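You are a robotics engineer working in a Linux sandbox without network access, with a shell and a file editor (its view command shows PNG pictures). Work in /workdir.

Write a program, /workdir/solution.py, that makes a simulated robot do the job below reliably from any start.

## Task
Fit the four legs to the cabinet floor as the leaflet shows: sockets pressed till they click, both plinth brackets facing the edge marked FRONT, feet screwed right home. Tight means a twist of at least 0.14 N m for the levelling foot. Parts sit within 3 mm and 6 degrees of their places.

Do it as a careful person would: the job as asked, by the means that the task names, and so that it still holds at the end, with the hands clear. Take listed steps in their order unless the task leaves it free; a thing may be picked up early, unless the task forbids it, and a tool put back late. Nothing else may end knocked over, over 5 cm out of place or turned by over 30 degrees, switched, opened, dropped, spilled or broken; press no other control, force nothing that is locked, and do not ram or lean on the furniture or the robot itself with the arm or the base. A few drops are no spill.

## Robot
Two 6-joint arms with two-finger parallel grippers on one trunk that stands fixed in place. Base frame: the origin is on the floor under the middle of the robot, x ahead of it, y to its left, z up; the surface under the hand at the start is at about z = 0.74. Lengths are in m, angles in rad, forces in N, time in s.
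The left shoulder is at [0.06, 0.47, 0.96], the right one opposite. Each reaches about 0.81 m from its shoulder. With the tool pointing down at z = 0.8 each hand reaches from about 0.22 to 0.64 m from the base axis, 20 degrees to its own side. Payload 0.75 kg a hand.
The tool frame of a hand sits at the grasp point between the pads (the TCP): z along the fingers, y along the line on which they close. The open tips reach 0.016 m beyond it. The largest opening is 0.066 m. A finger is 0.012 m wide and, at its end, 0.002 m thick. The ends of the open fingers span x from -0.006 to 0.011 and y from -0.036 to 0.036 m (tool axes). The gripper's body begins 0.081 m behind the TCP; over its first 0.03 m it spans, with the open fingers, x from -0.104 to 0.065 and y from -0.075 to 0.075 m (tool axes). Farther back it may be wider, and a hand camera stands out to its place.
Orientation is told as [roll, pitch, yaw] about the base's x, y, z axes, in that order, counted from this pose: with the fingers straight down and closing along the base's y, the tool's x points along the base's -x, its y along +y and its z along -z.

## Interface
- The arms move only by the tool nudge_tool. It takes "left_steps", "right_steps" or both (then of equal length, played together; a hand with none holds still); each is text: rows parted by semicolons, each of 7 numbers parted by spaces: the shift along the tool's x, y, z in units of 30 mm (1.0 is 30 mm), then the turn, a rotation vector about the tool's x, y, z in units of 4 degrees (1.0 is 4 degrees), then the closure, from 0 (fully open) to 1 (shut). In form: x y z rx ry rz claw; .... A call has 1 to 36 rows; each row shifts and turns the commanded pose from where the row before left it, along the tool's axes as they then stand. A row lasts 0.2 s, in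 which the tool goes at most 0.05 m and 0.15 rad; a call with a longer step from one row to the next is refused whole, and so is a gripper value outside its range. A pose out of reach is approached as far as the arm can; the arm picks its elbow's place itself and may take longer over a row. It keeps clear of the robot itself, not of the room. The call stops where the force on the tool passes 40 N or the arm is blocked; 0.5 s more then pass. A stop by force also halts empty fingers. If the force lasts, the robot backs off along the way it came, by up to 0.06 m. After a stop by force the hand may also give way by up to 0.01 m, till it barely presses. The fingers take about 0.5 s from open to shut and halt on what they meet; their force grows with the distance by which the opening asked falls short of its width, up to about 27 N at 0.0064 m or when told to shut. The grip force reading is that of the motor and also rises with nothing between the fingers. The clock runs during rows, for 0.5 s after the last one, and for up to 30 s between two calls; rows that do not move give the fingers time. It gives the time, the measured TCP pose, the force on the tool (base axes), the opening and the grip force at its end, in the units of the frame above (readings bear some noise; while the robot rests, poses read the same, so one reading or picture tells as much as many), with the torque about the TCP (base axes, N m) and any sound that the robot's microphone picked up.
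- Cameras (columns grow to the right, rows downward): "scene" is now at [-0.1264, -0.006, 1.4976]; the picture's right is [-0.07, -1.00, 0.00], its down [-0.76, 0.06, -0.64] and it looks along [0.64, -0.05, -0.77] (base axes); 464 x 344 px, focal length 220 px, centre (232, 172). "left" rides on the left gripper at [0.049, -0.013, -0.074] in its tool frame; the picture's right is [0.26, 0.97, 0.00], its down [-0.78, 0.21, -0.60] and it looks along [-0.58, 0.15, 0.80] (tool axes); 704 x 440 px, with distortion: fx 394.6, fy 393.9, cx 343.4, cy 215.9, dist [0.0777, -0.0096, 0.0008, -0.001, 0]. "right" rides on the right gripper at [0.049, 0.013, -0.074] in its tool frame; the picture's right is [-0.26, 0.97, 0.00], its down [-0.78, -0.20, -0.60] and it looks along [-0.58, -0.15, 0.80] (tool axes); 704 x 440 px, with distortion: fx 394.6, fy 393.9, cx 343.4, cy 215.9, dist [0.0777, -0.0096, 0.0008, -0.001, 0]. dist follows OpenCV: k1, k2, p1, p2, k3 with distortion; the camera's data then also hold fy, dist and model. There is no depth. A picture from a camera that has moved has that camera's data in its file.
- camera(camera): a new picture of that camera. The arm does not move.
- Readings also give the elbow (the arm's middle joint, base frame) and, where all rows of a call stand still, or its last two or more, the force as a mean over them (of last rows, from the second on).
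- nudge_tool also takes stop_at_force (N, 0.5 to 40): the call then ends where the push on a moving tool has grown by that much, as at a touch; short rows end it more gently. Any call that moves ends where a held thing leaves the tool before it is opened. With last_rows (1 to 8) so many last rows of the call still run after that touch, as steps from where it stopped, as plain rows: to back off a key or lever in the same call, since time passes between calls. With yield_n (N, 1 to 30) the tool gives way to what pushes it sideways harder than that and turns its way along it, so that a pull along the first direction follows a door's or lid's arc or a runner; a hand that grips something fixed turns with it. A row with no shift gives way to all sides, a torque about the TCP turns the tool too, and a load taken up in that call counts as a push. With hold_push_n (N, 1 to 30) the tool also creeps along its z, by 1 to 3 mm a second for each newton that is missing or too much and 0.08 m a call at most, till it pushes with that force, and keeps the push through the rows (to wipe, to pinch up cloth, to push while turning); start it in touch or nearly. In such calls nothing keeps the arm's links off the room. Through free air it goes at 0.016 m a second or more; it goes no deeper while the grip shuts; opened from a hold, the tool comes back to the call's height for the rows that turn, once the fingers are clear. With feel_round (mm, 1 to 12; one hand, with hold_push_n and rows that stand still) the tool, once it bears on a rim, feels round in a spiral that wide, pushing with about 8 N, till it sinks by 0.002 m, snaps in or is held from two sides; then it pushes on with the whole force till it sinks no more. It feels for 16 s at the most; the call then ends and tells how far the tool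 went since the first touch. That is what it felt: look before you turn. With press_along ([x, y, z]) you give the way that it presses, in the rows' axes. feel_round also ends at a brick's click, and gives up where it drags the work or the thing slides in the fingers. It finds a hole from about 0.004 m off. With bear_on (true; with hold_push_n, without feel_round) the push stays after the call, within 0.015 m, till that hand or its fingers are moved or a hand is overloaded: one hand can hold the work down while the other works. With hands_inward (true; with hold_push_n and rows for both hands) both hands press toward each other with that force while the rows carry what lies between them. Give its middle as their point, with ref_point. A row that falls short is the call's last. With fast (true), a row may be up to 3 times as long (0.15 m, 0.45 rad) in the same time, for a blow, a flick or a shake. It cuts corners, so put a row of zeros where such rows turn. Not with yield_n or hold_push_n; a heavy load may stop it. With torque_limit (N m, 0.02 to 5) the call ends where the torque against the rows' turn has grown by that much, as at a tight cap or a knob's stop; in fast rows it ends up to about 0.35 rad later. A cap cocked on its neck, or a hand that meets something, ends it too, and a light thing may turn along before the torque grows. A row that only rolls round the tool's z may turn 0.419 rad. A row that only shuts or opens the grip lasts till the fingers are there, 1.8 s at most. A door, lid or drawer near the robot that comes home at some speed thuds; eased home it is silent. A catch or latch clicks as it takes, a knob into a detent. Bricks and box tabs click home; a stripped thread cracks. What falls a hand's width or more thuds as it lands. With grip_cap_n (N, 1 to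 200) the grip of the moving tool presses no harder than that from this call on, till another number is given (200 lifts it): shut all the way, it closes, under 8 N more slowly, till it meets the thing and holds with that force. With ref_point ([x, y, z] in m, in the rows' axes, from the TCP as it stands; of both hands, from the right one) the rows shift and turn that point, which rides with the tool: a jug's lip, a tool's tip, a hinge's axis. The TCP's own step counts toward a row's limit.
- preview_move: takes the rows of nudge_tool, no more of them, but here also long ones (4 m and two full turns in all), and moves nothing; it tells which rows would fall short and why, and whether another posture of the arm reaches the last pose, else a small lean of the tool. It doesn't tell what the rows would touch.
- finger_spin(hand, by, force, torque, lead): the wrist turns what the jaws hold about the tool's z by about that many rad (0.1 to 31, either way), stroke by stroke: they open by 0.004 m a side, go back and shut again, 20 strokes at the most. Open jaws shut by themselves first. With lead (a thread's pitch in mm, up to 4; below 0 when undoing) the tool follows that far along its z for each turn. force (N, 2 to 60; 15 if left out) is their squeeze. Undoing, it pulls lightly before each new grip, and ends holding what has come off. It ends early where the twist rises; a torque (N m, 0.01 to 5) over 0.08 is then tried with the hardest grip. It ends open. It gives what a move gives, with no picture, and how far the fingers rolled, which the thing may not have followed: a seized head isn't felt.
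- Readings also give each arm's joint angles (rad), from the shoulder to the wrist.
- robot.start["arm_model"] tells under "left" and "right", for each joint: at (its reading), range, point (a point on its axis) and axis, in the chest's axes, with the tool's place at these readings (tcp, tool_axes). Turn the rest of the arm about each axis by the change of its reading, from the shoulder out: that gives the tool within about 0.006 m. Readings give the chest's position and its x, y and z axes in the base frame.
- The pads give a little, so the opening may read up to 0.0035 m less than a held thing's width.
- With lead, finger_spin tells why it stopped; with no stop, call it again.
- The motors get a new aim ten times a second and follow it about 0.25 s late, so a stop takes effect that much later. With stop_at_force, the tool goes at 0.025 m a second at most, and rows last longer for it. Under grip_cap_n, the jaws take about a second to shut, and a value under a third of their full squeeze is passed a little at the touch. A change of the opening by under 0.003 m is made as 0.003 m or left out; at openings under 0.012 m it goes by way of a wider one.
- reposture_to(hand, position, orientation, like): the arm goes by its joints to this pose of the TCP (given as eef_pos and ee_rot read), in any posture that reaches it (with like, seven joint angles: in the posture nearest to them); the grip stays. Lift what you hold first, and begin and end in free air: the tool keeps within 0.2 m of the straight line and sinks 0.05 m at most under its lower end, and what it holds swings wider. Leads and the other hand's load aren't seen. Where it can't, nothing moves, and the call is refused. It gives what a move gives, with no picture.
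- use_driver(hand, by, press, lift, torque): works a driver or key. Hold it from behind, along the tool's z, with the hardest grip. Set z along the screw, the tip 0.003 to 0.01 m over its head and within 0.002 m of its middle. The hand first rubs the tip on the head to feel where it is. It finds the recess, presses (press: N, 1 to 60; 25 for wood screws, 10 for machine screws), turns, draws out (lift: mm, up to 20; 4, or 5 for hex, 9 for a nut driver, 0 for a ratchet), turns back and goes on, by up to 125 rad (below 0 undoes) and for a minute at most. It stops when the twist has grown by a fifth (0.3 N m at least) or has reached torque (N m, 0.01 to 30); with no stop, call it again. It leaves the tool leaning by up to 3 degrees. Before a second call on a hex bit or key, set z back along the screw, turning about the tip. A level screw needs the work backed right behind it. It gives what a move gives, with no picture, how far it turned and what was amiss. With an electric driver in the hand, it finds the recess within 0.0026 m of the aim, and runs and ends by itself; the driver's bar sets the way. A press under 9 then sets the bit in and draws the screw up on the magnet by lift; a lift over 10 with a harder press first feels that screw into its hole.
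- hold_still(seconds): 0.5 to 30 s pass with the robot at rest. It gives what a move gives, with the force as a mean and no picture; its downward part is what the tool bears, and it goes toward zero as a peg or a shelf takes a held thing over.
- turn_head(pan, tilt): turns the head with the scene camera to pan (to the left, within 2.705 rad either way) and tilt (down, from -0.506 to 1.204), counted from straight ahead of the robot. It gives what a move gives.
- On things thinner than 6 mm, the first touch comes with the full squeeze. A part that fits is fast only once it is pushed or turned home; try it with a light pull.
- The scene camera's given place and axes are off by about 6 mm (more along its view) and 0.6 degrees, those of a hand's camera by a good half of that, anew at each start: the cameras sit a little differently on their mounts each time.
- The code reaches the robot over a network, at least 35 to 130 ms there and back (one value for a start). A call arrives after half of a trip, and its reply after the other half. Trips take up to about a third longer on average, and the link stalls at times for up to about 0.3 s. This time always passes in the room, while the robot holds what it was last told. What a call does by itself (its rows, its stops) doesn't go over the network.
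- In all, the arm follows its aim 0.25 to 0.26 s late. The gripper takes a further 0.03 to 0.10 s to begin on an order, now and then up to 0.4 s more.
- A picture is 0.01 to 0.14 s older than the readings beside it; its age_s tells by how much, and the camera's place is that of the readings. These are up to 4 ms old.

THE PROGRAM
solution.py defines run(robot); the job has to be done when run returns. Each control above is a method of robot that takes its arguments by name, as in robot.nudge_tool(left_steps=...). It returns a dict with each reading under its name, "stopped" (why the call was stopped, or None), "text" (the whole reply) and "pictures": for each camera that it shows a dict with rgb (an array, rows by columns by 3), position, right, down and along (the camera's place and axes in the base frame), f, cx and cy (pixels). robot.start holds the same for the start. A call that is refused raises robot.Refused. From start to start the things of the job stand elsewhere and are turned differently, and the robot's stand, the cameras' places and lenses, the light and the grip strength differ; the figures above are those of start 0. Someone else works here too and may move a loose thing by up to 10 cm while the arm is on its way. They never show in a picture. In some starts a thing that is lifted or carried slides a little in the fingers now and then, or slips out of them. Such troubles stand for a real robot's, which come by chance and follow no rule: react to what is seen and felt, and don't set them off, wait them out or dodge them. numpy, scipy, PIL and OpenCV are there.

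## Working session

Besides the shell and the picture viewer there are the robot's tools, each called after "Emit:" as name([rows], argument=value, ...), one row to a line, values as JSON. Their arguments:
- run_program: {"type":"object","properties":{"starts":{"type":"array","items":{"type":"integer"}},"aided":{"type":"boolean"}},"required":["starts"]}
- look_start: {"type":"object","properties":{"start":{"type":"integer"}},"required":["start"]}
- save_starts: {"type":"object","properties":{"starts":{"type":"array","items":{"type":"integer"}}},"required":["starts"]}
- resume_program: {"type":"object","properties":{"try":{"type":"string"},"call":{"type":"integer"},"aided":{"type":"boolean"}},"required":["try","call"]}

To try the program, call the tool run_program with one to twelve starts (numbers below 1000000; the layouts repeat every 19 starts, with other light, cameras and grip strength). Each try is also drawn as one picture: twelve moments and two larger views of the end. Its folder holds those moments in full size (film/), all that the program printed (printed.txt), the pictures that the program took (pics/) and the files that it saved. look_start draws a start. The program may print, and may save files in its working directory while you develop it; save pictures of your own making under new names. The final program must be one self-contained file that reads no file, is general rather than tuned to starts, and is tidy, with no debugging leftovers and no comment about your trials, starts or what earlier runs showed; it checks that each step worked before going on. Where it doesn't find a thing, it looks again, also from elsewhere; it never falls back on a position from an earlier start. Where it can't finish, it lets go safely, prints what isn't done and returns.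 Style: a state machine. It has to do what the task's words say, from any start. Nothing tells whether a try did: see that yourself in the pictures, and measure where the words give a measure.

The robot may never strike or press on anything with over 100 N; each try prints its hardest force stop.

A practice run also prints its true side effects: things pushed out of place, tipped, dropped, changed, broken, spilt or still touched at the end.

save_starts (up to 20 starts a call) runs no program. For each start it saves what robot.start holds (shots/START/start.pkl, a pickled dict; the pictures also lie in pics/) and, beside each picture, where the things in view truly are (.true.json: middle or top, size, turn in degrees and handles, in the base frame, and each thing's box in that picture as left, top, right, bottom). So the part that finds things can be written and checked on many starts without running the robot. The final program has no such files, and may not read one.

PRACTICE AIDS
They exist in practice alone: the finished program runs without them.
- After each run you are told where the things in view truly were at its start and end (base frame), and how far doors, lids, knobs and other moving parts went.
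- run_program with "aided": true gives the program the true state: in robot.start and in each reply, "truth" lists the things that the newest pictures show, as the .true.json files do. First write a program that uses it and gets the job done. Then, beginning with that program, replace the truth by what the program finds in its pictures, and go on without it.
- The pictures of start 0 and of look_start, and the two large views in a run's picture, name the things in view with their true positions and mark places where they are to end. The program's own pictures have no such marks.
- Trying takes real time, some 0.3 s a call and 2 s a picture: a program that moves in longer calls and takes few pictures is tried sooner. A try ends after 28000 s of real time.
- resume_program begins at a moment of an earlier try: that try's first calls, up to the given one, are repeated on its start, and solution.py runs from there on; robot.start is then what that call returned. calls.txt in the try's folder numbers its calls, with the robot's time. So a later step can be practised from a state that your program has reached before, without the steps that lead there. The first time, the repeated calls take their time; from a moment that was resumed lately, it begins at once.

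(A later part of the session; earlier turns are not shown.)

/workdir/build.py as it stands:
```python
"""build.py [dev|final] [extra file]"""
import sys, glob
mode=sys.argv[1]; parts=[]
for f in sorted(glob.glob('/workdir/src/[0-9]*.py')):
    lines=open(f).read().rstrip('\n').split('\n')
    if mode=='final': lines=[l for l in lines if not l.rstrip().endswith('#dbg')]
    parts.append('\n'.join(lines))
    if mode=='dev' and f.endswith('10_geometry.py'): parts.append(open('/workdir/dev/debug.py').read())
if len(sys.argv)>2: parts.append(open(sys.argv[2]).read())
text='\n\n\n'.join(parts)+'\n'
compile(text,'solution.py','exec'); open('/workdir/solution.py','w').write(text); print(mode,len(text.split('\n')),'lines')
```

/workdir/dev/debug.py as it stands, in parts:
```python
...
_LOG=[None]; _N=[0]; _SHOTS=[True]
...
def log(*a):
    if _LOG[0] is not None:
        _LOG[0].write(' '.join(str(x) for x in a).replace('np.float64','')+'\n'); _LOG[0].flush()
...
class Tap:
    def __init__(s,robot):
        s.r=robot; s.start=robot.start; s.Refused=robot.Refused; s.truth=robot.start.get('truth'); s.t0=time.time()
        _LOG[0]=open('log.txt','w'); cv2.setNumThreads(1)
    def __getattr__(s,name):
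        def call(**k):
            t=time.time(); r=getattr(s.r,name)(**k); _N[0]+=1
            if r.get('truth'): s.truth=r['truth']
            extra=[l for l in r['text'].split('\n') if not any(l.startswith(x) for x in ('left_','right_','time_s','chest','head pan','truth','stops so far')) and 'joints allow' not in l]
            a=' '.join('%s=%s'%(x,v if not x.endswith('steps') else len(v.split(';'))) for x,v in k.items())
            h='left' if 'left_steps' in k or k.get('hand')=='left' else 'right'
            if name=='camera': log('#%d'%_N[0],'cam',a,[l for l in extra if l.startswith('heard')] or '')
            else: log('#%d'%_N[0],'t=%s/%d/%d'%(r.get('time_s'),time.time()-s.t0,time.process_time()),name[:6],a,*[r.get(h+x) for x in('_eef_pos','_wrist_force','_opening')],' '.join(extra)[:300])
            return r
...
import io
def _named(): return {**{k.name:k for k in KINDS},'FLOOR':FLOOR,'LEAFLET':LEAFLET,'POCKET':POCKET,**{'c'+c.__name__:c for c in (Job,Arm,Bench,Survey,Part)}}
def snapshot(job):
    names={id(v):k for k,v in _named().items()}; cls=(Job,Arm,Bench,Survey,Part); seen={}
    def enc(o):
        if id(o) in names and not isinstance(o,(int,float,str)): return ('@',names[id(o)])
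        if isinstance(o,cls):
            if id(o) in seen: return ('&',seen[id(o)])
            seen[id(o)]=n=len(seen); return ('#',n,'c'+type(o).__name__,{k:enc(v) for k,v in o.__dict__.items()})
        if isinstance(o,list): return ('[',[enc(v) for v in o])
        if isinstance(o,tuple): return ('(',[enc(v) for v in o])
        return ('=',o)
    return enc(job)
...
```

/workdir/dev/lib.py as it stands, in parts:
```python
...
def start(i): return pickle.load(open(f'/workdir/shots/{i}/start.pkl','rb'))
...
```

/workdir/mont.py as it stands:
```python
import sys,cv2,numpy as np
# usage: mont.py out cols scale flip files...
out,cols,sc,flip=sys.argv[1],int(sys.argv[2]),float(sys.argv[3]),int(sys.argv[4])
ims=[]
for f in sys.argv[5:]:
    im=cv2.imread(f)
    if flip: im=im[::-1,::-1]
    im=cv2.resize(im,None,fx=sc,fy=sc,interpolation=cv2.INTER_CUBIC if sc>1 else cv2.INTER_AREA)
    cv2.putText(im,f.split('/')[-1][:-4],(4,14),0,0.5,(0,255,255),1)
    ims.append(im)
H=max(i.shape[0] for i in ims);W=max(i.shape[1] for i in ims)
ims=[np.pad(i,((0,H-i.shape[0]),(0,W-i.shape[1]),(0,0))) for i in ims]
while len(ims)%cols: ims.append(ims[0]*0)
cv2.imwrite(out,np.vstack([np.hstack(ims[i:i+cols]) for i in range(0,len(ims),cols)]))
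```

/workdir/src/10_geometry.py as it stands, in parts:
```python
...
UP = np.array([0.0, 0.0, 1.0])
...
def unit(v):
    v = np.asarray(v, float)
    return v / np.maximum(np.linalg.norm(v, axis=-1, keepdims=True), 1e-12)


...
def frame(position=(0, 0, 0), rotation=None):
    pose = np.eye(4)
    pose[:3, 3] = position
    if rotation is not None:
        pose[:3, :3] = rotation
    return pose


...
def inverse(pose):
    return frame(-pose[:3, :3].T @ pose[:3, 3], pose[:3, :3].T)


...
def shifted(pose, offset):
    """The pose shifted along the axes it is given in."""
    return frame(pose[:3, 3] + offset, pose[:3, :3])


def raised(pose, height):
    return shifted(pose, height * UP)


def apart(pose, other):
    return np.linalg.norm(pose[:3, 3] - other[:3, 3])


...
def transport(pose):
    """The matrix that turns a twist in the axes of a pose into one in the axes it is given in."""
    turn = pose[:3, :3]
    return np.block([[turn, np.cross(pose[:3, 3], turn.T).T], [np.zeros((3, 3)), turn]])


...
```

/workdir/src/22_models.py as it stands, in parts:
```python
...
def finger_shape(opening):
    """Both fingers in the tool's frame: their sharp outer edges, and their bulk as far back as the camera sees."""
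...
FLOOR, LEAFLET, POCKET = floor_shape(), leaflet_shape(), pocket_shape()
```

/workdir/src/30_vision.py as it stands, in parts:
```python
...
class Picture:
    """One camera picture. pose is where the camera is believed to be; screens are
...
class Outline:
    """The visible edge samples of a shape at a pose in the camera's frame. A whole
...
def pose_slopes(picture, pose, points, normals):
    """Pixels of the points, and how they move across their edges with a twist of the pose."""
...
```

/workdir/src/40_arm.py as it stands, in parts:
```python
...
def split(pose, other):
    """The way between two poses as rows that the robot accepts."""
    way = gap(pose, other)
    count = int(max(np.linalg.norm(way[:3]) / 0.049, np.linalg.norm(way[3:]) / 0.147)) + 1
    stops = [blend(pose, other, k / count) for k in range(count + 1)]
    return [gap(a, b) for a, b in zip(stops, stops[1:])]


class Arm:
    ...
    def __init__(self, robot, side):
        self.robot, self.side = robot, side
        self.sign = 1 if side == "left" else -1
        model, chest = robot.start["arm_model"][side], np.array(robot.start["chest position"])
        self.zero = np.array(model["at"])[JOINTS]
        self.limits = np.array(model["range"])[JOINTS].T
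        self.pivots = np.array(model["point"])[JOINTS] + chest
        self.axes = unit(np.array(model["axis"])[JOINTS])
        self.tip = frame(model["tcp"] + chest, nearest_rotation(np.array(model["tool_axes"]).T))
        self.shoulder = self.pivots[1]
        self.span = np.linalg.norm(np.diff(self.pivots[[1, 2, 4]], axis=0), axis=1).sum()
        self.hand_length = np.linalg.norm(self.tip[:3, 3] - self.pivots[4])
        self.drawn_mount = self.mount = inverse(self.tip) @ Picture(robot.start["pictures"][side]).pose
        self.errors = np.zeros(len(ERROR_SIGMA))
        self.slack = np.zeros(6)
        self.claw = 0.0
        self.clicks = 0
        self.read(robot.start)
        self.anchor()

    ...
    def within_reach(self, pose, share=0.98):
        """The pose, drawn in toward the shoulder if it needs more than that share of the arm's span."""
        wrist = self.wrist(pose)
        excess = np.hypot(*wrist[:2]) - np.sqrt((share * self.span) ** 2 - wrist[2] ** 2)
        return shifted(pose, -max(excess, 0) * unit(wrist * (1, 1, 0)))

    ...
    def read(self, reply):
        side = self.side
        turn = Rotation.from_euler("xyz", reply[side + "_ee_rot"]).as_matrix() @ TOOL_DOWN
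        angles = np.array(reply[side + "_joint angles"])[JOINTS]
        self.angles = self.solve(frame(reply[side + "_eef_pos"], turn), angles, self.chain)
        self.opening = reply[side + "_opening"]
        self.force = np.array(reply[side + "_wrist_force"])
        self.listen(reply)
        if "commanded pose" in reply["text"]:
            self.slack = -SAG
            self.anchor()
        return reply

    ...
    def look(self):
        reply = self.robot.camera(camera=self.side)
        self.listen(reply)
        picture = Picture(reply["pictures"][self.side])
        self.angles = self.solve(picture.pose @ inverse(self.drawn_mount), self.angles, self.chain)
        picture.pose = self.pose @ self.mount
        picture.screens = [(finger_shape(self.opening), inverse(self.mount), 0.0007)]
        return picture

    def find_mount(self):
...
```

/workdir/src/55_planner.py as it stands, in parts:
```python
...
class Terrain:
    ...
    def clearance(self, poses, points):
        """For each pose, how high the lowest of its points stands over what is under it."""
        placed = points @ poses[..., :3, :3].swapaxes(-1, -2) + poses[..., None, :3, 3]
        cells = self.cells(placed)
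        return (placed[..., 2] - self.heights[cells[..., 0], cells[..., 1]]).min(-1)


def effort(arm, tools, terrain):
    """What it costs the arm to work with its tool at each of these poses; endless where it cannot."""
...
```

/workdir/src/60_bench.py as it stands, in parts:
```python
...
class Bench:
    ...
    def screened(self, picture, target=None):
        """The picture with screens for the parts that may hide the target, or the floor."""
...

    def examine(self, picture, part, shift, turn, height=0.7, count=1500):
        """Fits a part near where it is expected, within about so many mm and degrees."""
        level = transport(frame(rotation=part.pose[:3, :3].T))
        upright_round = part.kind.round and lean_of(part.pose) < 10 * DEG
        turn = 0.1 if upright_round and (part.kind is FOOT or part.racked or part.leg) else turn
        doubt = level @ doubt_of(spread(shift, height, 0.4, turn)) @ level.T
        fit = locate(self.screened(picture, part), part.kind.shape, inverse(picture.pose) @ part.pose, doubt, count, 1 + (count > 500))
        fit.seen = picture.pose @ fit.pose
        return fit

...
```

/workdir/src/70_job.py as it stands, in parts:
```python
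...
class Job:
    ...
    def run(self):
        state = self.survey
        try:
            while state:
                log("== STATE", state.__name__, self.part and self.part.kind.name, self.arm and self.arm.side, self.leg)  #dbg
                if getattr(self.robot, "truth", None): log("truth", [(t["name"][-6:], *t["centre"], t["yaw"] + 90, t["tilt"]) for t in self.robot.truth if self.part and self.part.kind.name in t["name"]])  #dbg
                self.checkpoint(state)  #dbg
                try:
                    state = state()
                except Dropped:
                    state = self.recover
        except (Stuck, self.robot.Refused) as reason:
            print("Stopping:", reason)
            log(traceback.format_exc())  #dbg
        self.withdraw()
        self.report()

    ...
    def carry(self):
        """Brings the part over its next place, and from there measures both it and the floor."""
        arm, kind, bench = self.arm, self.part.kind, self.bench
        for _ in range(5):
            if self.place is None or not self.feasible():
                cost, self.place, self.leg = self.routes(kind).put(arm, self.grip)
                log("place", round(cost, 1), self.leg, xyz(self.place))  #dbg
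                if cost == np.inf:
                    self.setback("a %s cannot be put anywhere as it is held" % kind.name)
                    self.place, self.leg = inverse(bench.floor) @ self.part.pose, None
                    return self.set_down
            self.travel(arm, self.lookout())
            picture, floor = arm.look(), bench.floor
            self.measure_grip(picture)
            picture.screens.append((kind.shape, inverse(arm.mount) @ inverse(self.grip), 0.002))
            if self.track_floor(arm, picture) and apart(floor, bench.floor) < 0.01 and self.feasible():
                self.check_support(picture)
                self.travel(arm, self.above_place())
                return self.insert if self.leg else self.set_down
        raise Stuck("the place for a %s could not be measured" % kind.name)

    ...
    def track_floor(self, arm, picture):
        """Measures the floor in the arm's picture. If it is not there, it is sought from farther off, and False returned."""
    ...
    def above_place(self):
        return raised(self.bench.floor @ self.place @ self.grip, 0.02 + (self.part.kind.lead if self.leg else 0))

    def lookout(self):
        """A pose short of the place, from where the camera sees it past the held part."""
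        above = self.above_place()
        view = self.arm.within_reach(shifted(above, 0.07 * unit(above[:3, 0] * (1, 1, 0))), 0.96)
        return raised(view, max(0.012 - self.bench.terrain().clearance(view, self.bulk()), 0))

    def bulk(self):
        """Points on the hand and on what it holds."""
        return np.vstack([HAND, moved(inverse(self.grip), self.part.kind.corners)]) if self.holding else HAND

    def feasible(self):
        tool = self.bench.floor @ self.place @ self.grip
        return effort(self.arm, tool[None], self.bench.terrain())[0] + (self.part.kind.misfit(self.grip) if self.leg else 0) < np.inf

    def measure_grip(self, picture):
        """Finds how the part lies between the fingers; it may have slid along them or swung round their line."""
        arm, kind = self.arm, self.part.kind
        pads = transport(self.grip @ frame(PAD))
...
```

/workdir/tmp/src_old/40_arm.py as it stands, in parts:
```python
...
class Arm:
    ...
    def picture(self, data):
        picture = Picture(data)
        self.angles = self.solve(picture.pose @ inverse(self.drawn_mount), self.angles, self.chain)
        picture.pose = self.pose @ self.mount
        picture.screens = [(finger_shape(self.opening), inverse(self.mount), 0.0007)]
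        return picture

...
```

Emit:
run_program(starts=[0,1,2], aided=true)

```text
start 0: the program ran to its end; ended at 396 s after 270 calls; force stops 0; side effects: none; picture: runs/023_start0/film.png
truly, at the start (base frame, m): cabinet floor middle [0.504, -0.067, 0.749], turned -87.0 degrees; leg tube middle [0.407, -0.402, 0.788], turned -68.0 degrees; leg tube middle [0.477, -0.374, 0.788], turned -68.0 degrees; leg tube middle [0.546, -0.346, 0.788], turned -68.0 degrees; leg tube middle [0.616, -0.318, 0.788], turned -68.0 degrees; plinth bracket middle [0.632, 0.228, 0.748], turned -60.0 degrees; plinth bracket middle [0.72, 0.3, 0.748], turned -158.0 degrees; leg socket middle [0.402, 0.206, 0.76], turned -114.0 degrees; levelling foot middle [0.439, -0.48, 0.767], turned -68.0 degrees; leg socket middle [0.391, 0.342, 0.76], turned -86.0 degrees; levelling foot middle [0.508, -0.452, 0.767], turned -68.0 degrees; leg socket middle [0.527, 0.21, 0.76], turned -76.0 degrees; levelling foot middle [0.578, -0.424, 0.767], turned -68.0 degrees; leg socket middle [0.508, 0.352, 0.76], turned -64.0 degrees; levelling foot middle [0.647, -0.395, 0.767], turned -68.0 degrees; leg rack middle [0.527, -0.399, 0.754], turned -68.0 degrees
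truly, at the end (base frame, m): cabinet floor middle [0.42, -0.02, 0.749], turned -87.0 degrees; leg tube middle [0.407, -0.402, 0.788], turned -68.0 degrees; leg tube middle [0.476, -0.375, 0.788], turned -52.0 degrees; leg tube middle [0.343, -0.16, 0.807], turned 3.0 degrees; leg tube middle [0.616, -0.318, 0.788], turned -68.0 degrees; plinth bracket middle [0.632, 0.228, 0.748], turned -60.0 degrees; plinth bracket middle [0.72, 0.3, 0.748], turned -158.0 degrees; leg socket middle [0.343, -0.16, 0.768], turned 93.0 degrees; levelling foot middle [0.439, -0.48, 0.767], turned -68.0 degrees; leg socket middle [0.498, 0.12, 0.768], turned -87.0 degrees; levelling foot middle [0.508, -0.452, 0.767], turned -68.0 degrees; leg socket middle [0.328, 0.11, 0.768], turned -87.0 degrees; levelling foot middle [0.578, -0.424, 0.767], turned -68.0 degrees; leg socket middle [0.513, -0.15, 0.768], turned 93.0 degrees; levelling foot middle [0.647, -0.395, 0.767], turned -68.0 degrees; leg rack middle [0.527, -0.399, 0.754], turned -68.0 degrees
Setback: a socket did not enter its seat
Setback: the floor is not where it was
Setback: the floor is not where it was
Setback: the floor is not where it was
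Setback: the floor is not where it was
Setback: the floor is not where it was
Stopping: the place for a tube could not be measured
Not done: tube of the front left leg, tube of the back left leg, tube of the back right leg, bracket of the front left leg, bracket of the front right leg, foot of the front left leg, foot of the front right leg, foot of the back left leg, foot of the back right leg

start 1: the program ran to its end; ended at 359 s after 235 calls; force stops 0; side effects: none; picture: runs/023_start1/film.png
truly, at the start (base frame, m): cabinet floor middle [0.549, 0.004, 0.749], turned -100.0 degrees; leg tube middle [0.469, -0.301, 0.788], turned -86.0 degrees; leg tube middle [0.543, -0.296, 0.788], turned -86.0 degrees; leg tube middle [0.618, -0.291, 0.788], turned -86.0 degrees; leg tube middle [0.693, -0.286, 0.788], turned -86.0 degrees; plinth bracket middle [0.669, 0.277, 0.748], turned -74.0 degrees; plinth bracket middle [0.694, 0.387, 0.748], turned -105.0 degrees; leg socket middle [0.454, 0.256, 0.76], turned -88.0 degrees; levelling foot middle [0.474, -0.385, 0.767], turned -86.0 degrees; leg socket middle [0.403, 0.38, 0.76], turned -98.0 degrees; levelling foot middle [0.549, -0.38, 0.767], turned -86.0 degrees; leg socket middle [0.567, 0.277, 0.76], turned -96.0 degrees; levelling foot middle [0.624, -0.375, 0.767], turned -86.0 degrees; leg socket middle [0.549, 0.399, 0.76], turned -107.0 degrees; levelling foot middle [0.699, -0.37, 0.767], turned -86.0 degrees; leg rack middle [0.584, -0.336, 0.754], turned -86.0 degrees
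truly, at the end (base frame, m): cabinet floor middle [0.413, 0.045, 0.749], turned -99.0 degrees; leg tube middle [0.469, -0.301, 0.788], turned -86.0 degrees; leg tube middle [0.543, -0.296, 0.788], turned -86.0 degrees; leg tube middle [0.618, -0.291, 0.788], turned -86.0 degrees; leg tube middle [0.693, -0.286, 0.788], turned -86.0 degrees; plinth bracket middle [0.669, 0.277, 0.748], turned -74.0 degrees; plinth bracket middle [0.694, 0.387, 0.748], turned -105.0 degrees; leg socket middle [0.35, 0.191, 0.768], turned -99.0 degrees; levelling foot middle [0.474, -0.385, 0.767], turned -86.0 degrees; leg socket middle [0.518, 0.166, 0.768], turned -99.0 degrees; levelling foot middle [0.549, -0.38, 0.767], turned -86.0 degrees; leg socket middle [0.309, -0.076, 0.768], turned -99.0 degrees; levelling foot middle [0.624, -0.375, 0.767], turned -86.0 degrees; leg socket middle [0.555, 0.398, 0.76], turned -107.0 degrees; levelling foot middle [0.699, -0.37, 0.767], turned -86.0 degrees; leg rack middle [0.584, -0.336, 0.754], turned -86.0 degrees
Setback: a socket did not enter its seat
Setback: a socket is not where it was
Setback: the fingers did not get hold of a socket
Setback: a socket did not enter its seat
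Setback: the floor is not where it was
Setback: the floor is not where it was
Setback: the floor is not where it was
Setback: the floor is not where it was
Setback: the floor is not where it was
Stopping: the place for a socket could not be measured
Not done: socket of the back right leg, tube of the front left leg, tube of the front right leg, tube of the back left leg, tube of the back right leg, bracket of the front left leg, bracket of the front right leg, foot of the front left leg, foot of the front right leg, foot of the back left leg, foot of the back right leg

start 2: the program ran to its end; ended at 389 s after 261 calls; force stops 0; side effects: none; picture: runs/023_start2/film.png
truly, at the start (base frame, m): cabinet floor middle [0.566, -0.025, 0.749], turned -93.0 degrees; leg tube middle [0.451, -0.276, 0.788], turned -102.0 degrees; leg tube middle [0.524, -0.292, 0.788], turned -102.0 degrees; leg tube middle [0.597, -0.307, 0.788], turned -102.0 degrees; leg tube middle [0.671, -0.323, 0.788], turned -102.0 degrees; plinth bracket middle [0.692, 0.235, 0.748], turned -66.0 degrees; plinth bracket middle [0.693, 0.36, 0.748], turned -122.0 degrees; leg socket middle [0.441, 0.245, 0.76], turned -86.0 degrees; levelling foot middle [0.433, -0.358, 0.767], turned -102.0 degrees; leg socket middle [0.443, 0.395, 0.76], turned -82.0 degrees; levelling foot middle [0.506, -0.374, 0.767], turned -102.0 degrees; leg socket middle [0.557, 0.279, 0.76], turned -84.0 degrees; levelling foot middle [0.58, -0.39, 0.767], turned -102.0 degrees; leg socket middle [0.541, 0.4, 0.76], turned -87.0 degrees; levelling foot middle [0.653, -0.405, 0.767], turned -102.0 degrees; leg rack middle [0.552, -0.341, 0.754], turned -102.0 degrees
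truly, at the end (base frame, m): cabinet floor middle [0.414, 0.005, 0.749], turned -93.0 degrees; leg tube middle [0.321, -0.125, 0.807], turned -93.0 degrees; leg tube middle [0.527, -0.29, 0.788], turned -102.0 degrees; leg tube middle [0.597, -0.307, 0.788], turned -102.0 degrees; leg tube middle [0.671, -0.323, 0.788], turned -102.0 degrees; plinth bracket middle [0.692, 0.235, 0.748], turned -66.0 degrees; plinth bracket middle [0.693, 0.36, 0.748], turned -122.0 degrees; leg socket middle [0.337, 0.145, 0.768], turned -93.0 degrees; levelling foot middle [0.433, -0.358, 0.767], turned -102.0 degrees; leg socket middle [0.507, 0.135, 0.768], turned -93.0 degrees; levelling foot middle [0.506, -0.374, 0.767], turned -102.0 degrees; leg socket middle [0.321, -0.125, 0.768], turned -93.0 degrees; levelling foot middle [0.58, -0.39, 0.767], turned -102.0 degrees; leg socket middle [0.491, -0.134, 0.768], turned 87.0 degrees; levelling foot middle [0.653, -0.405, 0.767], turned -102.0 degrees; leg rack middle [0.552, -0.341, 0.754], turned -102.0 degrees
Setback: the floor is not where it was
Setback: the floor is not where it was
Setback: the floor is not where it was
Setback: the floor is not where it was
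Setback: the floor is not where it was
Stopping: the place for a tube could not be measured
Not done: tube of the front left leg, tube of the back left leg, tube of the back right leg, bracket of the front left leg, bracket of the front right leg, foot of the front left leg, foot of the front right leg, foot of the back left leg, foot of the back right leg
```

```bash
cd /workdir && cat > lg.py <<'EOF'
"""lg.py run start [from_call [to_call]] [-a] [-g regex] : condensed log"""
import sys,re,glob
a=[x for x in sys.argv[1:]]; g=None
if '-g' in a: i=a.index('-g'); g=a[i+1]; del a[i:i+2]
full='-a' in a; tr='-t' in a; a=[x for x in a if x not in('-a','-t')]
d=glob.glob('/workdir/runs/%03d_start%s'%(int(a[0]),a[1]))[0]; lo=int(a[2]) if len(a)>2 else 0; hi=int(a[3]) if len(a)>3 else 99999
n=0; out=[]
for l in open(d+'/log.txt'):
    l=l.rstrip().replace('(','').replace(')','').replace(', ',' ').replace('-0.0 ','0 ').replace(' 0.0 ',' 0 ')
    if l.startswith('#'):
        n=int(l.split()[0][1:])
        if not full and not any(w in l for w in ('stopped','heard','short','finger_','commanded')) or ' cam ' in l: continue
        l=re.sub(r't=([\d.]+)/\d+/\d+',r'\1s',l).replace('nudge_ ','').replace('_steps','')
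    elif l.startswith('truth') and not tr: continue
    elif l.startswith('== STATE'): l='==%d %s'%(n,l[9:])
    if lo<=n<=hi and (g is None or re.search(g,l)): out.append((('%d '%n) if g and l[0] not in '#=' else '')+l[:330])
print('\n'.join(out))
EOF
python3 lg.py 23 0 115 225
```

```text
==118 choose None right -1 -1
chosen socket left 0.8 [0.3879 0.3407 0.7511 4.0 0.0] tilt 0
==118 pick socket left -1 -1
confirm socket 0.86 199 [0.5 -0.3 -1.2 0.1 -0.2 0.1]
close_on [0.1 0 -0.1 -0.2 0.1 -0.2]
==126 carry socket left -1 -1
place 0.8 1 1 [0.085 0.135 0 0.0 0.0]
held socket 0.78 153 [0.4 -0.1 -0.9 -0.4 -0.1 -0.3] 0.0389
sight left 0.99 46 [-1.2 0.4 -0.1 0 0.1 -0.1]
==129 insert socket left 1 1
line_up 0 7.1 1.08 0.1
line_up 1 4.2 0.8 -1.5
line_up 2 4.1 0.79 -0.9
line_up 3 1.8 0.48 1.1
line_up 4 0.1 0.17 0.3
height [1.4 -0.5 4.8 0.2 0 0.1] [-3.2  2.8  5.4] 1
height [1.2 -0.2 1.8 0.3 -0.2 0.0] [-0.9  1.1 13.5] 1
#138 200.3s left=3 [0.5014 0.12 0.7892] [-0.9 0.5 15.8] 0.0389 heard: snap
height [1.5 -0.3 -0.7 0.2 -0.1 0.1] [-0.9  0.5 15.8] 2
==141 choose socket left 1 1
chosen socket left 4.7 [0.5059 0.3513 0.7511 26.4 0.0] tilt 0
==141 pick socket left 1 1
confirm socket 0.86 203 [-1.1 -1.0 -1.5 -0.1 0 -0.1]
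close_on [0.5 1.0 1.0 -0.3 0.2 -0.2]
==149 carry socket left 1 1
place 4.6 None [-0.1 0.035 0.011 -90.0 0.0]
held socket 0.82 151 [0.3 0 -1.1 -0.3 0.2 -0.1] 0.0389
sight left 1.0 53 [-0.1 -1.1 0.1 0 0.0 -0.1]
==152 set_down socket left None
line_up 0 2.9 0.51 0.4
line_up 1 3.1 0.87 -3.2
line_up 2 0.9 0.28 -1.8
down [2.3 2.8 -0.2 0.6 -0.7 -0.2] [0.6 0.  0.7]
==158 choose socket left None
chosen socket right 0.6 [0.3165 0.0067 0.769 -87.4 0.0] tilt 0
==158 pick socket right None
confirm socket 0.85 215 [0 -0.5 -1.6 -0.2 0.3 0.1]
close_on [-0.3 -0.4 1.3 0.1 -0.2 0.1]
==167 carry socket right None
place 0.3 1 -1 [0.085 -0.135 0 180.0 0.0]
held socket 0.88 141 [-1.9 0.1 -4.9 0 -0.3 -0.2] 0.0389
sight right 0.98 45 [-0.8 -0.7 0 0 0.1 0.1]
==170 insert socket right 1 -1
line_up 0 2.3 0.45 0.1
line_up 1 2.1 0.34 0.0
line_up 2 3.6 0.66 1.3
line_up 3 4.4 1.09 -2.0
line_up 4 2.0 0.39 0.0
height [3.4 2.3 7.9 -0.5 -0.8 0.1] [-1.1 -0.4  9.3] 1
height [4.2 2.6 7.3 -0.7 -1.0 0.2] [-1.1  0.2 17.8] 1
SETBACK a socket did not enter its seat
==178 carry socket right 1 -1
held socket 0.86 137 [0.4 0.1 0.1 0.3 -1.0 0.0] 0.0389
sight right 0.99 48 [-0.2 0.2 0.1 0 0.1 0.1]
==181 insert socket right 1 -1
line_up 0 4.8 0.85 2.5
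line_up 1 1.9 0.5 0.8
line_up 2 1.9 0.34 -0.7
line_up 3 3.2 0.65 -2.9
line_up 4 0.9 0.25 -1.4
height [1.7 1.0 5.2 -0.3 -0.4 0.1] [-2.6 -1.9  5.1] 1
height [1.7 0.9 1.7 -0.4 -0.5 0.1] [-2.3 -0.9 10. ] 1
height [1.7 1.0 2.1 -0.5 -0.6 0.0] [ 1.5  1.1 17.4] 1
#191 277.0s right=3 [0.5146 -0.1475 0.7911] [1.9 2.2 21.6] 0.0389 heard: snap
height [1.6 0.9 -1.9 -0.4 -0.6 0.0] [ 1.9  2.2 21.6] 2
==194 choose socket right 1 -1
chosen tube right 0 [0.5401 -0.3482 0.7701 21.9 0.0] tilt 0
==194 pick tube right 1 -1
confirm tube 0.9 210 [1.4 1.2 -1.9 0 0 -0.0]
confirm tube 0.94 216 [2.0 1.0 -2.3 0.1 0.2 -0.0]
confirm tube 0 0 [0 0 0 0 0 0.0]
confirm tube 0 0 [0 0 0 0 0 -0.0]
confirm foot 0.81 73 [1.3 2.2 1.4 -0.2 -0.2 -0.0]
confirm foot 0.81 85 [2.5 1.6 1.4 -0.2 -0.1 -0.0]
confirm foot 0.87 141 [-0.1 2.5 1.5 -0.1 -0.2 0.0]
confirm foot 0 0 [0 0 0 0 0 -0.0]
rack yaw 22.0 8
close_on [-1.3 0.5 1.4 -0.3 -0.1 -0.2]
==201 carry tube right 1 -1
place 0 -1 -1 [-0.085 -0.135 0.03 90.0 0.0]
held tube 0.78 183 [-1.7 0.5 -1.9 -0.3 0.4 0.3] 0.0299
sight right 0.99 37 [-1.6 0.6 0.3 -0.1 0 -0.1]
support 0.87 12 [-0.6 0 0 0 -0.1 -0.1]
==204 insert tube right -1 -1
line_up 0 5.2 0.91 3.0
line_up 1 1.4 0.51 -0.9
line_up 2 1.2 0.61 -0.5
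line_up 3 2.2 0.68 1.1
line_up 4 1.6 0.35 -0.4
height [2.0 2.3 4.2 -0.1 -0.7 0.5] [1.6 2.5 5.3] 2
height [0.5 -0.4 -4.3 -0.2 -0.2 0.2] [3.8 4.5 3.7] 2
height [0.8 0.1 -1.4 -0.2 -0.3 0.0] [ 2.6  4.3 17.2] 2
==216 choose tube right -1 -1
chosen tube right 0.5 [0.4694 -0.3759 0.7701 22.0 0.0] tilt 0
==216 pick tube right -1 -1
confirm tube 0.9 209 [2.2 -0.1 -1.7 0 -0.1 0.0]
confirm tube 0.87 208 [0.3 -0.6 -2.1 -0.2 0.6 0.0]
confirm tube 0 0 [0.0 0 0 0 0 -0.0]
confirm foot 0.79 25 [0.3 -1.7 0 -0.1 0 0.0]
confirm foot 0.8 113 [-1.9 -1.2 2.0 -0.1 -0.1 -0.0]
confirm foot 0.92 69 [0.7 -1.7 0.1 -0.1 -0.2 -0.0]
confirm foot 0 0 [0 0 0.0 0 0 0.0]
rack yaw 21.8 4
close_on [0 -0.8 0 0 0 0.1]
==223 carry tube right -1 -1
place 0.5 1 -1 [0.085 -0.135 0.03 0 0.0]
held tube 0.78 188 [0.8 0.3 -2.3 0.5 -0.4 -0.0] 0.0306
sight right 0 0 [0.0 0 0.0 0 0.0 0.0]
SETBACK the floor is not where it was
```

```bash
cd /workdir && sed -n 50,53p runs/023_start0/calls.txt | cut -c1-600; ls runs/023_start0 | grep -v '^[vk][0-9]'; ls tmp/*.py; python3 mont.py tmp/m.png 3 0.6 0 runs/023_start0/v225_floor.jpg runs/023_start0/v225_held.jpg runs/023_start0/v203_floor.jpg runs/023_start0/v128_floor.jpg runs/023_start0/v203_support.jpg runs/023_start0/v218_tube.jpg
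```

```text
50 74.3 s nudge_tool
51 75.3 s nudge_tool
52 76.2 s nudge_tool
53 77.2 s nudge_tool
calls.txt
film
film.png
log.txt
pics
printed.txt
solution.py
tmp/a.py
tmp/b.py
tmp/br.py
tmp/c.py
tmp/cal.py
tmp/f.py
tmp/f2.py
tmp/f3.py
tmp/ft.py
tmp/j.py
tmp/lay.py
tmp/s.py
tmp/s2.py
tmp/scan.py
tmp/t.py
tmp/t1.py
tmp/t2.py
tmp/t3.py
tmp/t4.py
```

View /workdir/tmp/m.png

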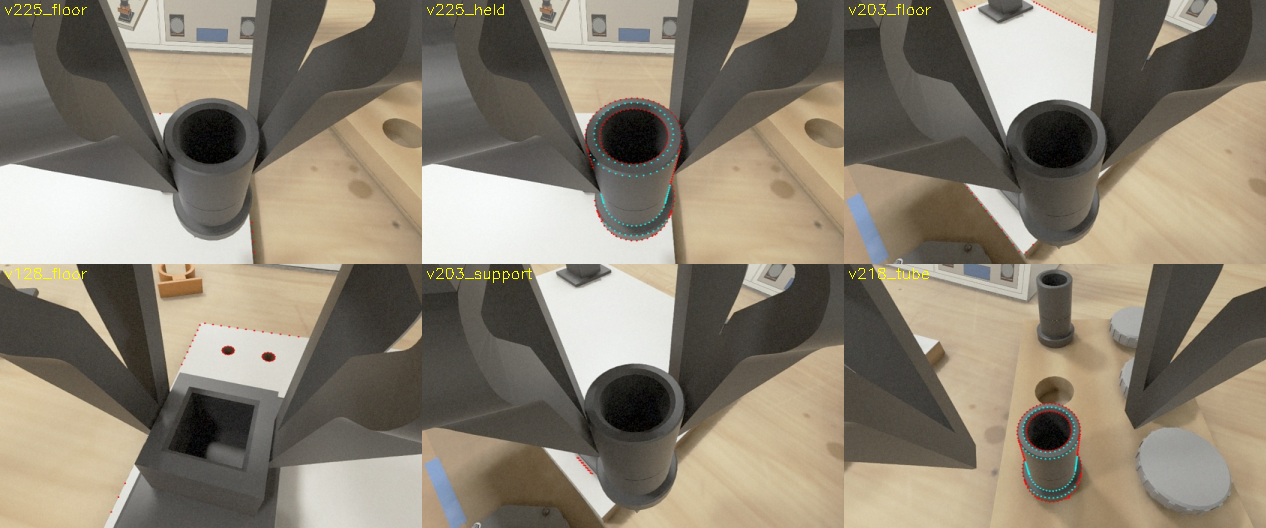

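```bash
cd /workdir && python3 - <<'EOF'
p='dev/debug.py'; s=open(p).read()
s=s.replace("""            if r.get('truth'): s.truth=r['truth']
""","""            if r.get('truth'): s.truth=r['truth']
            with open('raw.pkl','ab') as f: pickle.dump((name,k,{x:v for x,v in r.items() if x not in('pictures','truth')}),f)
""").replace("""        _LOG[0]=open('log.txt','w'); cv2.setNumThreads(1)
""","""        _LOG[0]=open('log.txt','w'); cv2.setNumThreads(1)
        with open('raw.pkl','wb') as f: pickle.dump(('start',{},{**{x:v for x,v in s.start.items() if x not in('pictures','truth')},'pictures':{h:{**p,'rgb':p['rgb'][:2,:2]} for h,p in s.start.get('pictures',{}).items()}}),f)
""")
open(p,'w').write(s)

p='src/40_arm.py'; s=open(p).read()
s=s.replace('''        self.drawn_mount = self.mount = inverse(self.tip) @ Picture(robot.start["pictures"][side]).pose
''','''        self.lens = Picture(robot.start["pictures"][side])
        self.drawn_mount = self.mount = inverse(self.tip) @ self.lens.pose
''')
s=s.replace('''        picture.pose = self.pose @ self.mount
        picture.screens = [(finger_shape(self.opening), inverse(self.mount), 0.0007)]
        return picture
''','''        return self.sited(picture, self.pose)

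    def sited(self, picture, pose):
        """The picture as one that is taken with the tool at that pose."""
        picture.pose = pose @ self.mount
        picture.screens = [(finger_shape(self.opening), inverse(self.mount), 0.0007)]
        return picture
''')
open(p,'w').write(s)

p='src/60_bench.py'; s=open(p).read()
s=s.replace('''    def examine(self''','''    def blur(self, picture, point):
        """How poorly a picture would tell where a point of the floor lies, in mm."""
        pose = inverse(picture.pose) @ self.floor
        outline = Outline(self.screened(picture), FLOOR, pose)
        slopes = (pose_slopes(picture, pose, outline.points, outline.normals)[1] @ transport(frame(point)))[:, [0, 1, 5]]
        doubt = np.linalg.inv(slopes.T @ slopes / 30 ** 2 + 1e3 * np.eye(3))
        return 1e3 * np.sqrt(np.diag(doubt) @ (1, 1, 0.05 ** 2)) + max(50 - len(slopes), 0)

    def examine(self''')
open(p,'w').write(s)

p='src/70_job.py'; s=open(p).read()
a=s.index('    def lookout(self):'); b=s.index('    def bulk(self):')
s=s[:a]+'''    def lookout(self):
        """A pose near the place from where the camera sees the floor well, past the held part."""
        arm, above, terrain, rated = self.arm, self.above_place(), self.bench.terrain(), []
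        back = unit(above[:3, 0] * (1, 1, 0))
        for behind, aside in np.mgrid[0:0.17:0.04, -0.04:0.05:0.04].reshape(2, -1).T:
            view = arm.within_reach(shifted(above, behind * back + aside * np.cross(UP, back)), 0.96)
            view = raised(view, max(0.012 - terrain.clearance(view, self.bulk()), 0))
            blur = self.bench.blur(self.past_part(arm.sited(arm.lens, view)), self.place[:3, 3])
            rated.append((blur + 10 * apart(view, above) + effort(arm, view[None], terrain)[0] / 5, view))
            log("lookout", behind, aside, round(blur, 1), round(rated[-1][0], 1))  #dbg
        return min(rated, key=lambda entry: entry[0])[1]

    def past_part(self, picture):
        picture.screens.append((self.part.kind.shape, inverse(self.arm.mount) @ inverse(self.grip), 0.002))
        return picture

'''+s[b:]
s=s.replace('''            picture.screens.append((kind.shape, inverse(arm.mount) @ inverse(self.grip), 0.002))
            if self.track_floor(arm, picture) and''','''            if self.track_floor(arm, self.past_part(picture)) and''')
s=s.replace('''            log("lookout", behind, aside, round(blur, 1), round(rated[-1][0], 1))  #dbg
''','''        log("lookout", [round(entry[0], 1) for entry in rated])  #dbg
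''')
open(p,'w').write(s)
EOF
python3 build.py dev; python3 lg.py 23 1 120 215 | grep -v line_up | head -80
```

```text
dev 1904 lines
held socket 0.88 174 [0.0 0 0.0 0 0 0.0] 0.0389
sight right 0.99 100 [-1.0 -0.6 0.2 0.1 0 0.0]
==122 insert socket right -1 -1
height [2.0 1.6 5.3 0.3 -0.3 -0.0] [ 0.  -1.9  5. ] 0
height [1.9 1.7 2.3 0.2 -0.3 -0.1] [-0.1 -2.4 11. ] 0
height [1.9 1.7 3.3 0.2 -0.2 -0.1] [ 1.3 -0.5 18.1] 0
#132 184.7s right=3 [0.4319 -0.1216 0.7966] [3.8 2.9 22.5] 0.0389 heard: snap
height [1.7 1.3 -1.3 0.3 -0.2 -0.1] [ 3.8  2.9 22.5] 1
==135 choose socket right -1 -1
==135 draw_floor None right -1 -1
sight left 0.99 108 [0.5 -1.2 0.1 -0.1 0 -0.1]
hold socket 0.85 213 [0.7 0.2 -1.0 0.2 -0.2 0.2]
close_on [-0.8 -0.9 0.8 0.2 -0.3 -0.2]
sight right 0.97 91 [-0.9 -0.1 0.2 0.1 0.1 0.1]
hold socket 0.86 209 [0 -0.7 -0.9 -0.1 0.1 -0.1]
close_on [0.3 1.2 0.7 -0.2 0.5 -0.1]
work place [ 0.41  0.04 -9.  ] 0.931 0
drawn [0.41 0.04 0.7584 -9.0 0.0] [0.4153 0.0403 0.7605 -9.1 0.6]
==156 choose None right -1 -1
chosen socket left 0.6 [0.407 0.375 0.7517 171.7 0.0] tilt 0
==156 pick socket left -1 -1
confirm socket 0.78 207 [0.1 -0.5 -1.0 -0.1 0.2 0.4]
close_on [1.2 0.3 0.1 -0.1 0.4 -0.1]
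==165 carry socket left -1 -1
place 0.6 1 1 [0.085 0.135 0 180.0 0.0]
held socket 0.78 163 [0 -0.2 -0.6 -0.2 0.2 0.1] 0.0389
sight left 1.0 47 [-0.9 0 0 0 0.1 -0.2]
==168 insert socket left 1 1
height [0.5 -0.1 5.3 -0.2 0.2 -0.0] [-2.9  2.8  6.4] 1
height [0.1 0.2 2.1 -0.1 0.1 -0.0] [-0.5  0.9 13.9] 1
#177 254.6s left=3 [0.5211 0.1675 0.7854] [0.8 -0.9 15.5] 0.0389 heard: snap
height [0.4 0.4 -0.1 0 0.1 0.0] [ 0.8 -0.9 15.5] 2
==180 choose socket left 1 1
chosen socket left 5.0 [0.555 0.3934 0.7517 162.4 0.0] tilt 0
==180 pick socket left 1 1
confirm socket 0.86 216 [1.2 0.6 -1.3 0 0.2 0.3]
close_on [-0.4 1.3 1.2 0.1 -0.1 -0.0]
==187 carry socket left 1 1
place 5.0 None [-0.1 -0.035 0.011 105.0 0.0]
held socket 0.76 152 [1.0 0 -0.4 0.4 -0.1 0.3] 0.0389
sight left 0.98 28 [0.8 -0.1 0 -0.1 -0.1 0.1]
SETBACK the floor is not where it was
scene [0.69 0.31 0.42 0.32] [0.4021 0.0628 0.7645 -8.3 1.9]
sight left 0.7 68 [16.9 16.7 0.5 0 0 -1.0]
sight left 0.98 100 [0.4 -0.1 0.1 0 0 0.0]
held socket 0.76 152 [0.0 0 0.0 0 0 -0.0] 0.0389
sight left 1.0 17 [0.6 -0.4 0 -0.1 -0.1 0.1]
SETBACK the floor is not where it was
scene [0.69 0.31 0.42 0.33] [0.4023 0.0628 0.7644 -8.2 1.9]
sight left 0.7 69 [16.9 16.9 0.5 0 0.0 -1.0]
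sight left 0.99 99 [0.1 -0.2 0.1 0 0 0.0]
held socket 0.82 147 [-0.3 -0.1 -6.4 -0.3 1.2 -0.1] 0.0389
sight left 1.0 19 [0.7 -0.1 0 -0.1 -0.1 0.1]
SETBACK the floor is not where it was
scene [0.69 0.35 0.42 0.27] [0.4025 0.0628 0.7644 -8.2 1.8]
sight left 0.71 72 [16.6 16.8 0.6 0 0 -1.0]
sight left 0.99 100 [0.2 0.3 0.2 0 0 0.1]
held socket 0.84 149 [0 0 0 -0.1 0 0.0] 0.0389
sight left 0.99 23 [0.1 -0.1 0.1 -0.2 -0.1 0.1]
SETBACK the floor is not where it was
scene [0.69 0.31 0.35 0.32] [0.4022 0.0628 0.7644 -8.2 2.0]
```

Emit:
run_program(starts=[0,2,3], aided=true)

```text
start 0: the program crashed; ended at 59 s after 40 calls; force stops 0; side effects: none; picture: runs/024_start0/film.png
truly, at the start (base frame, m): cabinet floor middle [0.504, -0.067, 0.749], turned -87.0 degrees; leg tube middle [0.407, -0.402, 0.788], turned -68.0 degrees; leg tube middle [0.477, -0.374, 0.788], turned -68.0 degrees; leg tube middle [0.546, -0.346, 0.788], turned -68.0 degrees; leg tube middle [0.616, -0.318, 0.788], turned -68.0 degrees; plinth bracket middle [0.632, 0.228, 0.748], turned -60.0 degrees; plinth bracket middle [0.72, 0.3, 0.748], turned -158.0 degrees; leg socket middle [0.402, 0.206, 0.76], turned -114.0 degrees; levelling foot middle [0.439, -0.48, 0.767], turned -68.0 degrees; leg socket middle [0.391, 0.342, 0.76], turned -86.0 degrees; levelling foot middle [0.508, -0.452, 0.767], turned -68.0 degrees; leg socket middle [0.527, 0.21, 0.76], turned -76.0 degrees; levelling foot middle [0.578, -0.424, 0.767], turned -68.0 degrees; leg socket middle [0.508, 0.352, 0.76], turned -64.0 degrees; levelling foot middle [0.647, -0.395, 0.767], turned -68.0 degrees; leg rack middle [0.527, -0.399, 0.754], turned -68.0 degrees
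truly, at the end (base frame, m): cabinet floor middle [0.504, -0.067, 0.749], turned -87.0 degrees; leg tube middle [0.407, -0.402, 0.788], turned -68.0 degrees; leg tube middle [0.477, -0.374, 0.788], turned -68.0 degrees; leg tube middle [0.546, -0.346, 0.788], turned -68.0 degrees; leg tube middle [0.616, -0.318, 0.788], turned -68.0 degrees; plinth bracket middle [0.632, 0.228, 0.748], turned -60.0 degrees; plinth bracket middle [0.72, 0.3, 0.748], turned -158.0 degrees; leg socket middle [0.402, 0.206, 0.76], turned -114.0 degrees; levelling foot middle [0.439, -0.48, 0.767], turned -68.0 degrees; leg socket middle [0.391, 0.342, 0.76], turned -86.0 degrees; levelling foot middle [0.508, -0.452, 0.767], turned -68.0 degrees; leg socket middle [0.527, 0.21, 0.76], turned -76.0 degrees; levelling foot middle [0.578, -0.424, 0.767], turned -68.0 degrees; leg socket middle [0.508, 0.352, 0.76], turned -64.0 degrees; levelling foot middle [0.647, -0.395, 0.767], turned -68.0 degrees; leg rack middle [0.527, -0.399, 0.754], turned -68.0 degrees
Traceback (most recent call last):
  File "solution.py", line 1404, in run
    self.checkpoint(state)  #dbg
    ~~~~~~~~~~~~~~~^^^^^^^
  File "solution.py", line 1418, in checkpoint
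    if state.__name__ in ("choose", "recover"): keep("job", (state.__name__, snapshot(self)))  #dbg
                                                ~~~~^^^^^^^^^^^^^^^^^^^^^^^^^^^^^^^^^^^^^^^^^
  File "solution.py", line 153, in keep
    if _LOG[0] is not None: pickle.dump(obj,open('k%03d_%s.pkl'%(_N[0],tag),'wb'))
                            ~~~~~~~~~~~^^^^^^^^^^^^^^^^^^^^^^^^^^^^^^^^^^^^^^^^^^^
_pickle.PicklingError: Can't pickle <class '<run_path>.Picture'>: import of module '<run_path>' failed

During handling of the above exception, another exception occurred:

Traceback (most recent call last):
  File "solution.py", line 1903, in run
    Job(robot).run()
    ~~~~~~~~~~~~~~^^
  File "solution.py", line 1409, in run
    except (Stuck, self.robot.Refused) as reason:
                   ^^^^^^^^^^^^^^^^^^
AttributeError: 'NoneType' object has no attribute 'Refused'

start 2: the program crashed; ended at 104 s after 57 calls; force stops 0; side effects: none; picture: runs/024_start2/film.png
truly, at the start (base frame, m): cabinet floor middle [0.566, -0.025, 0.749], turned -93.0 degrees; leg tube middle [0.451, -0.276, 0.788], turned -102.0 degrees; leg tube middle [0.524, -0.292, 0.788], turned -102.0 degrees; leg tube middle [0.597, -0.307, 0.788], turned -102.0 degrees; leg tube middle [0.671, -0.323, 0.788], turned -102.0 degrees; plinth bracket middle [0.692, 0.235, 0.748], turned -66.0 degrees; plinth bracket middle [0.693, 0.36, 0.748], turned -122.0 degrees; leg socket middle [0.441, 0.245, 0.76], turned -86.0 degrees; levelling foot middle [0.433, -0.358, 0.767], turned -102.0 degrees; leg socket middle [0.443, 0.395, 0.76], turned -82.0 degrees; levelling foot middle [0.506, -0.374, 0.767], turned -102.0 degrees; leg socket middle [0.557, 0.279, 0.76],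 turned -84.0 degrees; levelling foot middle [0.58, -0.39, 0.767], turned -102.0 degrees; leg socket middle [0.541, 0.4, 0.76], turned -87.0 degrees; levelling foot middle [0.653, -0.405, 0.767], turned -102.0 degrees; leg rack middle [0.552, -0.341, 0.754], turned -102.0 degrees
truly, at the end (base frame, m): cabinet floor middle [0.566, -0.025, 0.749], turned -93.0 degrees; leg tube middle [0.451, -0.276, 0.788], turned -102.0 degrees; leg tube middle [0.524, -0.292, 0.788], turned -102.0 degrees; leg tube middle [0.597, -0.307, 0.788], turned -102.0 degrees; leg tube middle [0.671, -0.323, 0.788], turned -102.0 degrees; plinth bracket middle [0.692, 0.235, 0.748], turned -66.0 degrees; plinth bracket middle [0.693, 0.36, 0.748], turned -122.0 degrees; leg socket middle [0.441, 0.245, 0.76], turned -86.0 degrees; levelling foot middle [0.433, -0.358, 0.767], turned -102.0 degrees; leg socket middle [0.443, 0.395, 0.76], turned -82.0 degrees; levelling foot middle [0.506, -0.374, 0.767], turned -102.0 degrees; leg socket middle [0.557, 0.279, 0.76], turned -84.0 degrees; levelling foot middle [0.58, -0.39, 0.767], turned -102.0 degrees; leg socket middle [0.541, 0.4, 0.76], turned -87.0 degrees; levelling foot middle [0.653, -0.405, 0.767], turned -102.0 degrees; leg rack middle [0.552, -0.341, 0.754], turned -102.0 degrees
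Traceback (most recent call last):
  File "solution.py", line 1404, in run
    self.checkpoint(state)  #dbg
    ~~~~~~~~~~~~~~~^^^^^^^
  File "solution.py", line 1418, in checkpoint
    if state.__name__ in ("choose", "recover"): keep("job", (state.__name__, snapshot(self)))  #dbg
                                                ~~~~^^^^^^^^^^^^^^^^^^^^^^^^^^^^^^^^^^^^^^^^^
  File "solution.py", line 153, in keep
    if _LOG[0] is not None: pickle.dump(obj,open('k%03d_%s.pkl'%(_N[0],tag),'wb'))
                            ~~~~~~~~~~~^^^^^^^^^^^^^^^^^^^^^^^^^^^^^^^^^^^^^^^^^^^
_pickle.PicklingError: Can't pickle <class '<run_path>.Picture'>: import of module '<run_path>' failed

During handling of the above exception, another exception occurred:

Traceback (most recent call last):
  File "solution.py", line 1903, in run
    Job(robot).run()
    ~~~~~~~~~~~~~~^^
  File "solution.py", line 1409, in run
    except (Stuck, self.robot.Refused) as reason:
                   ^^^^^^^^^^^^^^^^^^
AttributeError: 'NoneType' object has no attribute 'Refused'

start 3: the program crashed; ended at 67 s after 44 calls; force stops 0; side effects: none; picture: runs/024_start3/film.png
truly, at the start (base frame, m): cabinet floor middle [0.55, -0.008, 0.749], turned -75.0 degrees; leg tube middle [0.453, -0.284, 0.788], turned -91.0 degrees; leg tube middle [0.528, -0.285, 0.788], turned -91.0 degrees; leg tube middle [0.603, -0.287, 0.788], turned -91.0 degrees; leg tube middle [0.678, -0.288, 0.788], turned -91.0 degrees; plinth bracket middle [0.687, 0.281, 0.748], turned -58.0 degrees; plinth bracket middle [0.7, 0.374, 0.748], turned -141.0 degrees; leg socket middle [0.426, 0.277, 0.76], turned -84.0 degrees; levelling foot middle [0.452, -0.368, 0.767], turned -91.0 degrees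; leg socket middle [0.448, 0.412, 0.76], turned -95.0 degrees; levelling foot middle [0.527, -0.369, 0.767], turned -91.0 degrees; leg socket middle [0.576, 0.258, 0.76], turned -96.0 degrees; levelling foot middle [0.602, -0.371, 0.767], turned -91.0 degrees; leg socket middle [0.572, 0.359, 0.76], turned -86.0 degrees; levelling foot middle [0.677, -0.372, 0.767], turned -91.0 degrees; leg rack middle [0.565, -0.328, 0.754], turned -91.0 degrees
truly, at the end (base frame, m): cabinet floor middle [0.55, -0.008, 0.749], turned -75.0 degrees; leg tube middle [0.453, -0.284, 0.788], turned -91.0 degrees; leg tube middle [0.528, -0.285, 0.788], turned -91.0 degrees; leg tube middle [0.603, -0.287, 0.788], turned -91.0 degrees; leg tube middle [0.678, -0.288, 0.788], turned -91.0 degrees; plinth bracket middle [0.687, 0.281, 0.748], turned -58.0 degrees; plinth bracket middle [0.7, 0.374, 0.748], turned -141.0 degrees; leg socket middle [0.426, 0.277, 0.76], turned -84.0 degrees; levelling foot middle [0.452, -0.368, 0.767], turned -91.0 degrees; leg socket middle [0.448, 0.412, 0.76], turned -95.0 degrees; levelling foot middle [0.527, -0.369, 0.767], turned -91.0 degrees; leg socket middle [0.576, 0.258, 0.76], turned -96.0 degrees; levelling foot middle [0.602, -0.371, 0.767], turned -91.0 degrees; leg socket middle [0.572, 0.359, 0.76], turned -86.0 degrees; levelling foot middle [0.677, -0.372, 0.767], turned -91.0 degrees; leg rack middle [0.565, -0.328, 0.754], turned -91.0 degrees
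Traceback (most recent call last):
  File "solution.py", line 1404, in run
    self.checkpoint(state)  #dbg
    ~~~~~~~~~~~~~~~^^^^^^^
  File "solution.py", line 1418, in checkpoint
    if state.__name__ in ("choose", "recover"): keep("job", (state.__name__, snapshot(self)))  #dbg
                                                ~~~~^^^^^^^^^^^^^^^^^^^^^^^^^^^^^^^^^^^^^^^^^
  File "solution.py", line 153, in keep
    if _LOG[0] is not None: pickle.dump(obj,open('k%03d_%s.pkl'%(_N[0],tag),'wb'))
                            ~~~~~~~~~~~^^^^^^^^^^^^^^^^^^^^^^^^^^^^^^^^^^^^^^^^^^^
_pickle.PicklingError: Can't pickle <class '<run_path>.Picture'>: import of module '<run_path>' failed

During handling of the above exception, another exception occurred:

Traceback (most recent call last):
  File "solution.py", line 1903, in run
    Job(robot).run()
    ~~~~~~~~~~~~~~^^
  File "solution.py", line 1409, in run
    except (Stuck, self.robot.Refused) as reason:
                   ^^^^^^^^^^^^^^^^^^
AttributeError: 'NoneType' object has no attribute 'Refused'
```

```bash
cd /workdir && python3 - <<'EOF'
p='dev/debug.py'; s=open(p).read()
s=s.replace("for c in (Job,Arm,Bench,Survey,Part)}}","for c in (Job,Arm,Bench,Survey,Part,Picture)}}").replace("cls=(Job,Arm,Bench,Survey,Part);","cls=(Job,Arm,Bench,Survey,Part,Picture);")
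s=s.replace("{k:enc(v) for k,v in o.__dict__.items()})","{k:enc(v) for k,v in o.__dict__.items() if k not in('rgb','channels','screens')})")
open(p,'w').write(s)
EOF
python3 build.py dev
```

```text
dev 1904 lines
```

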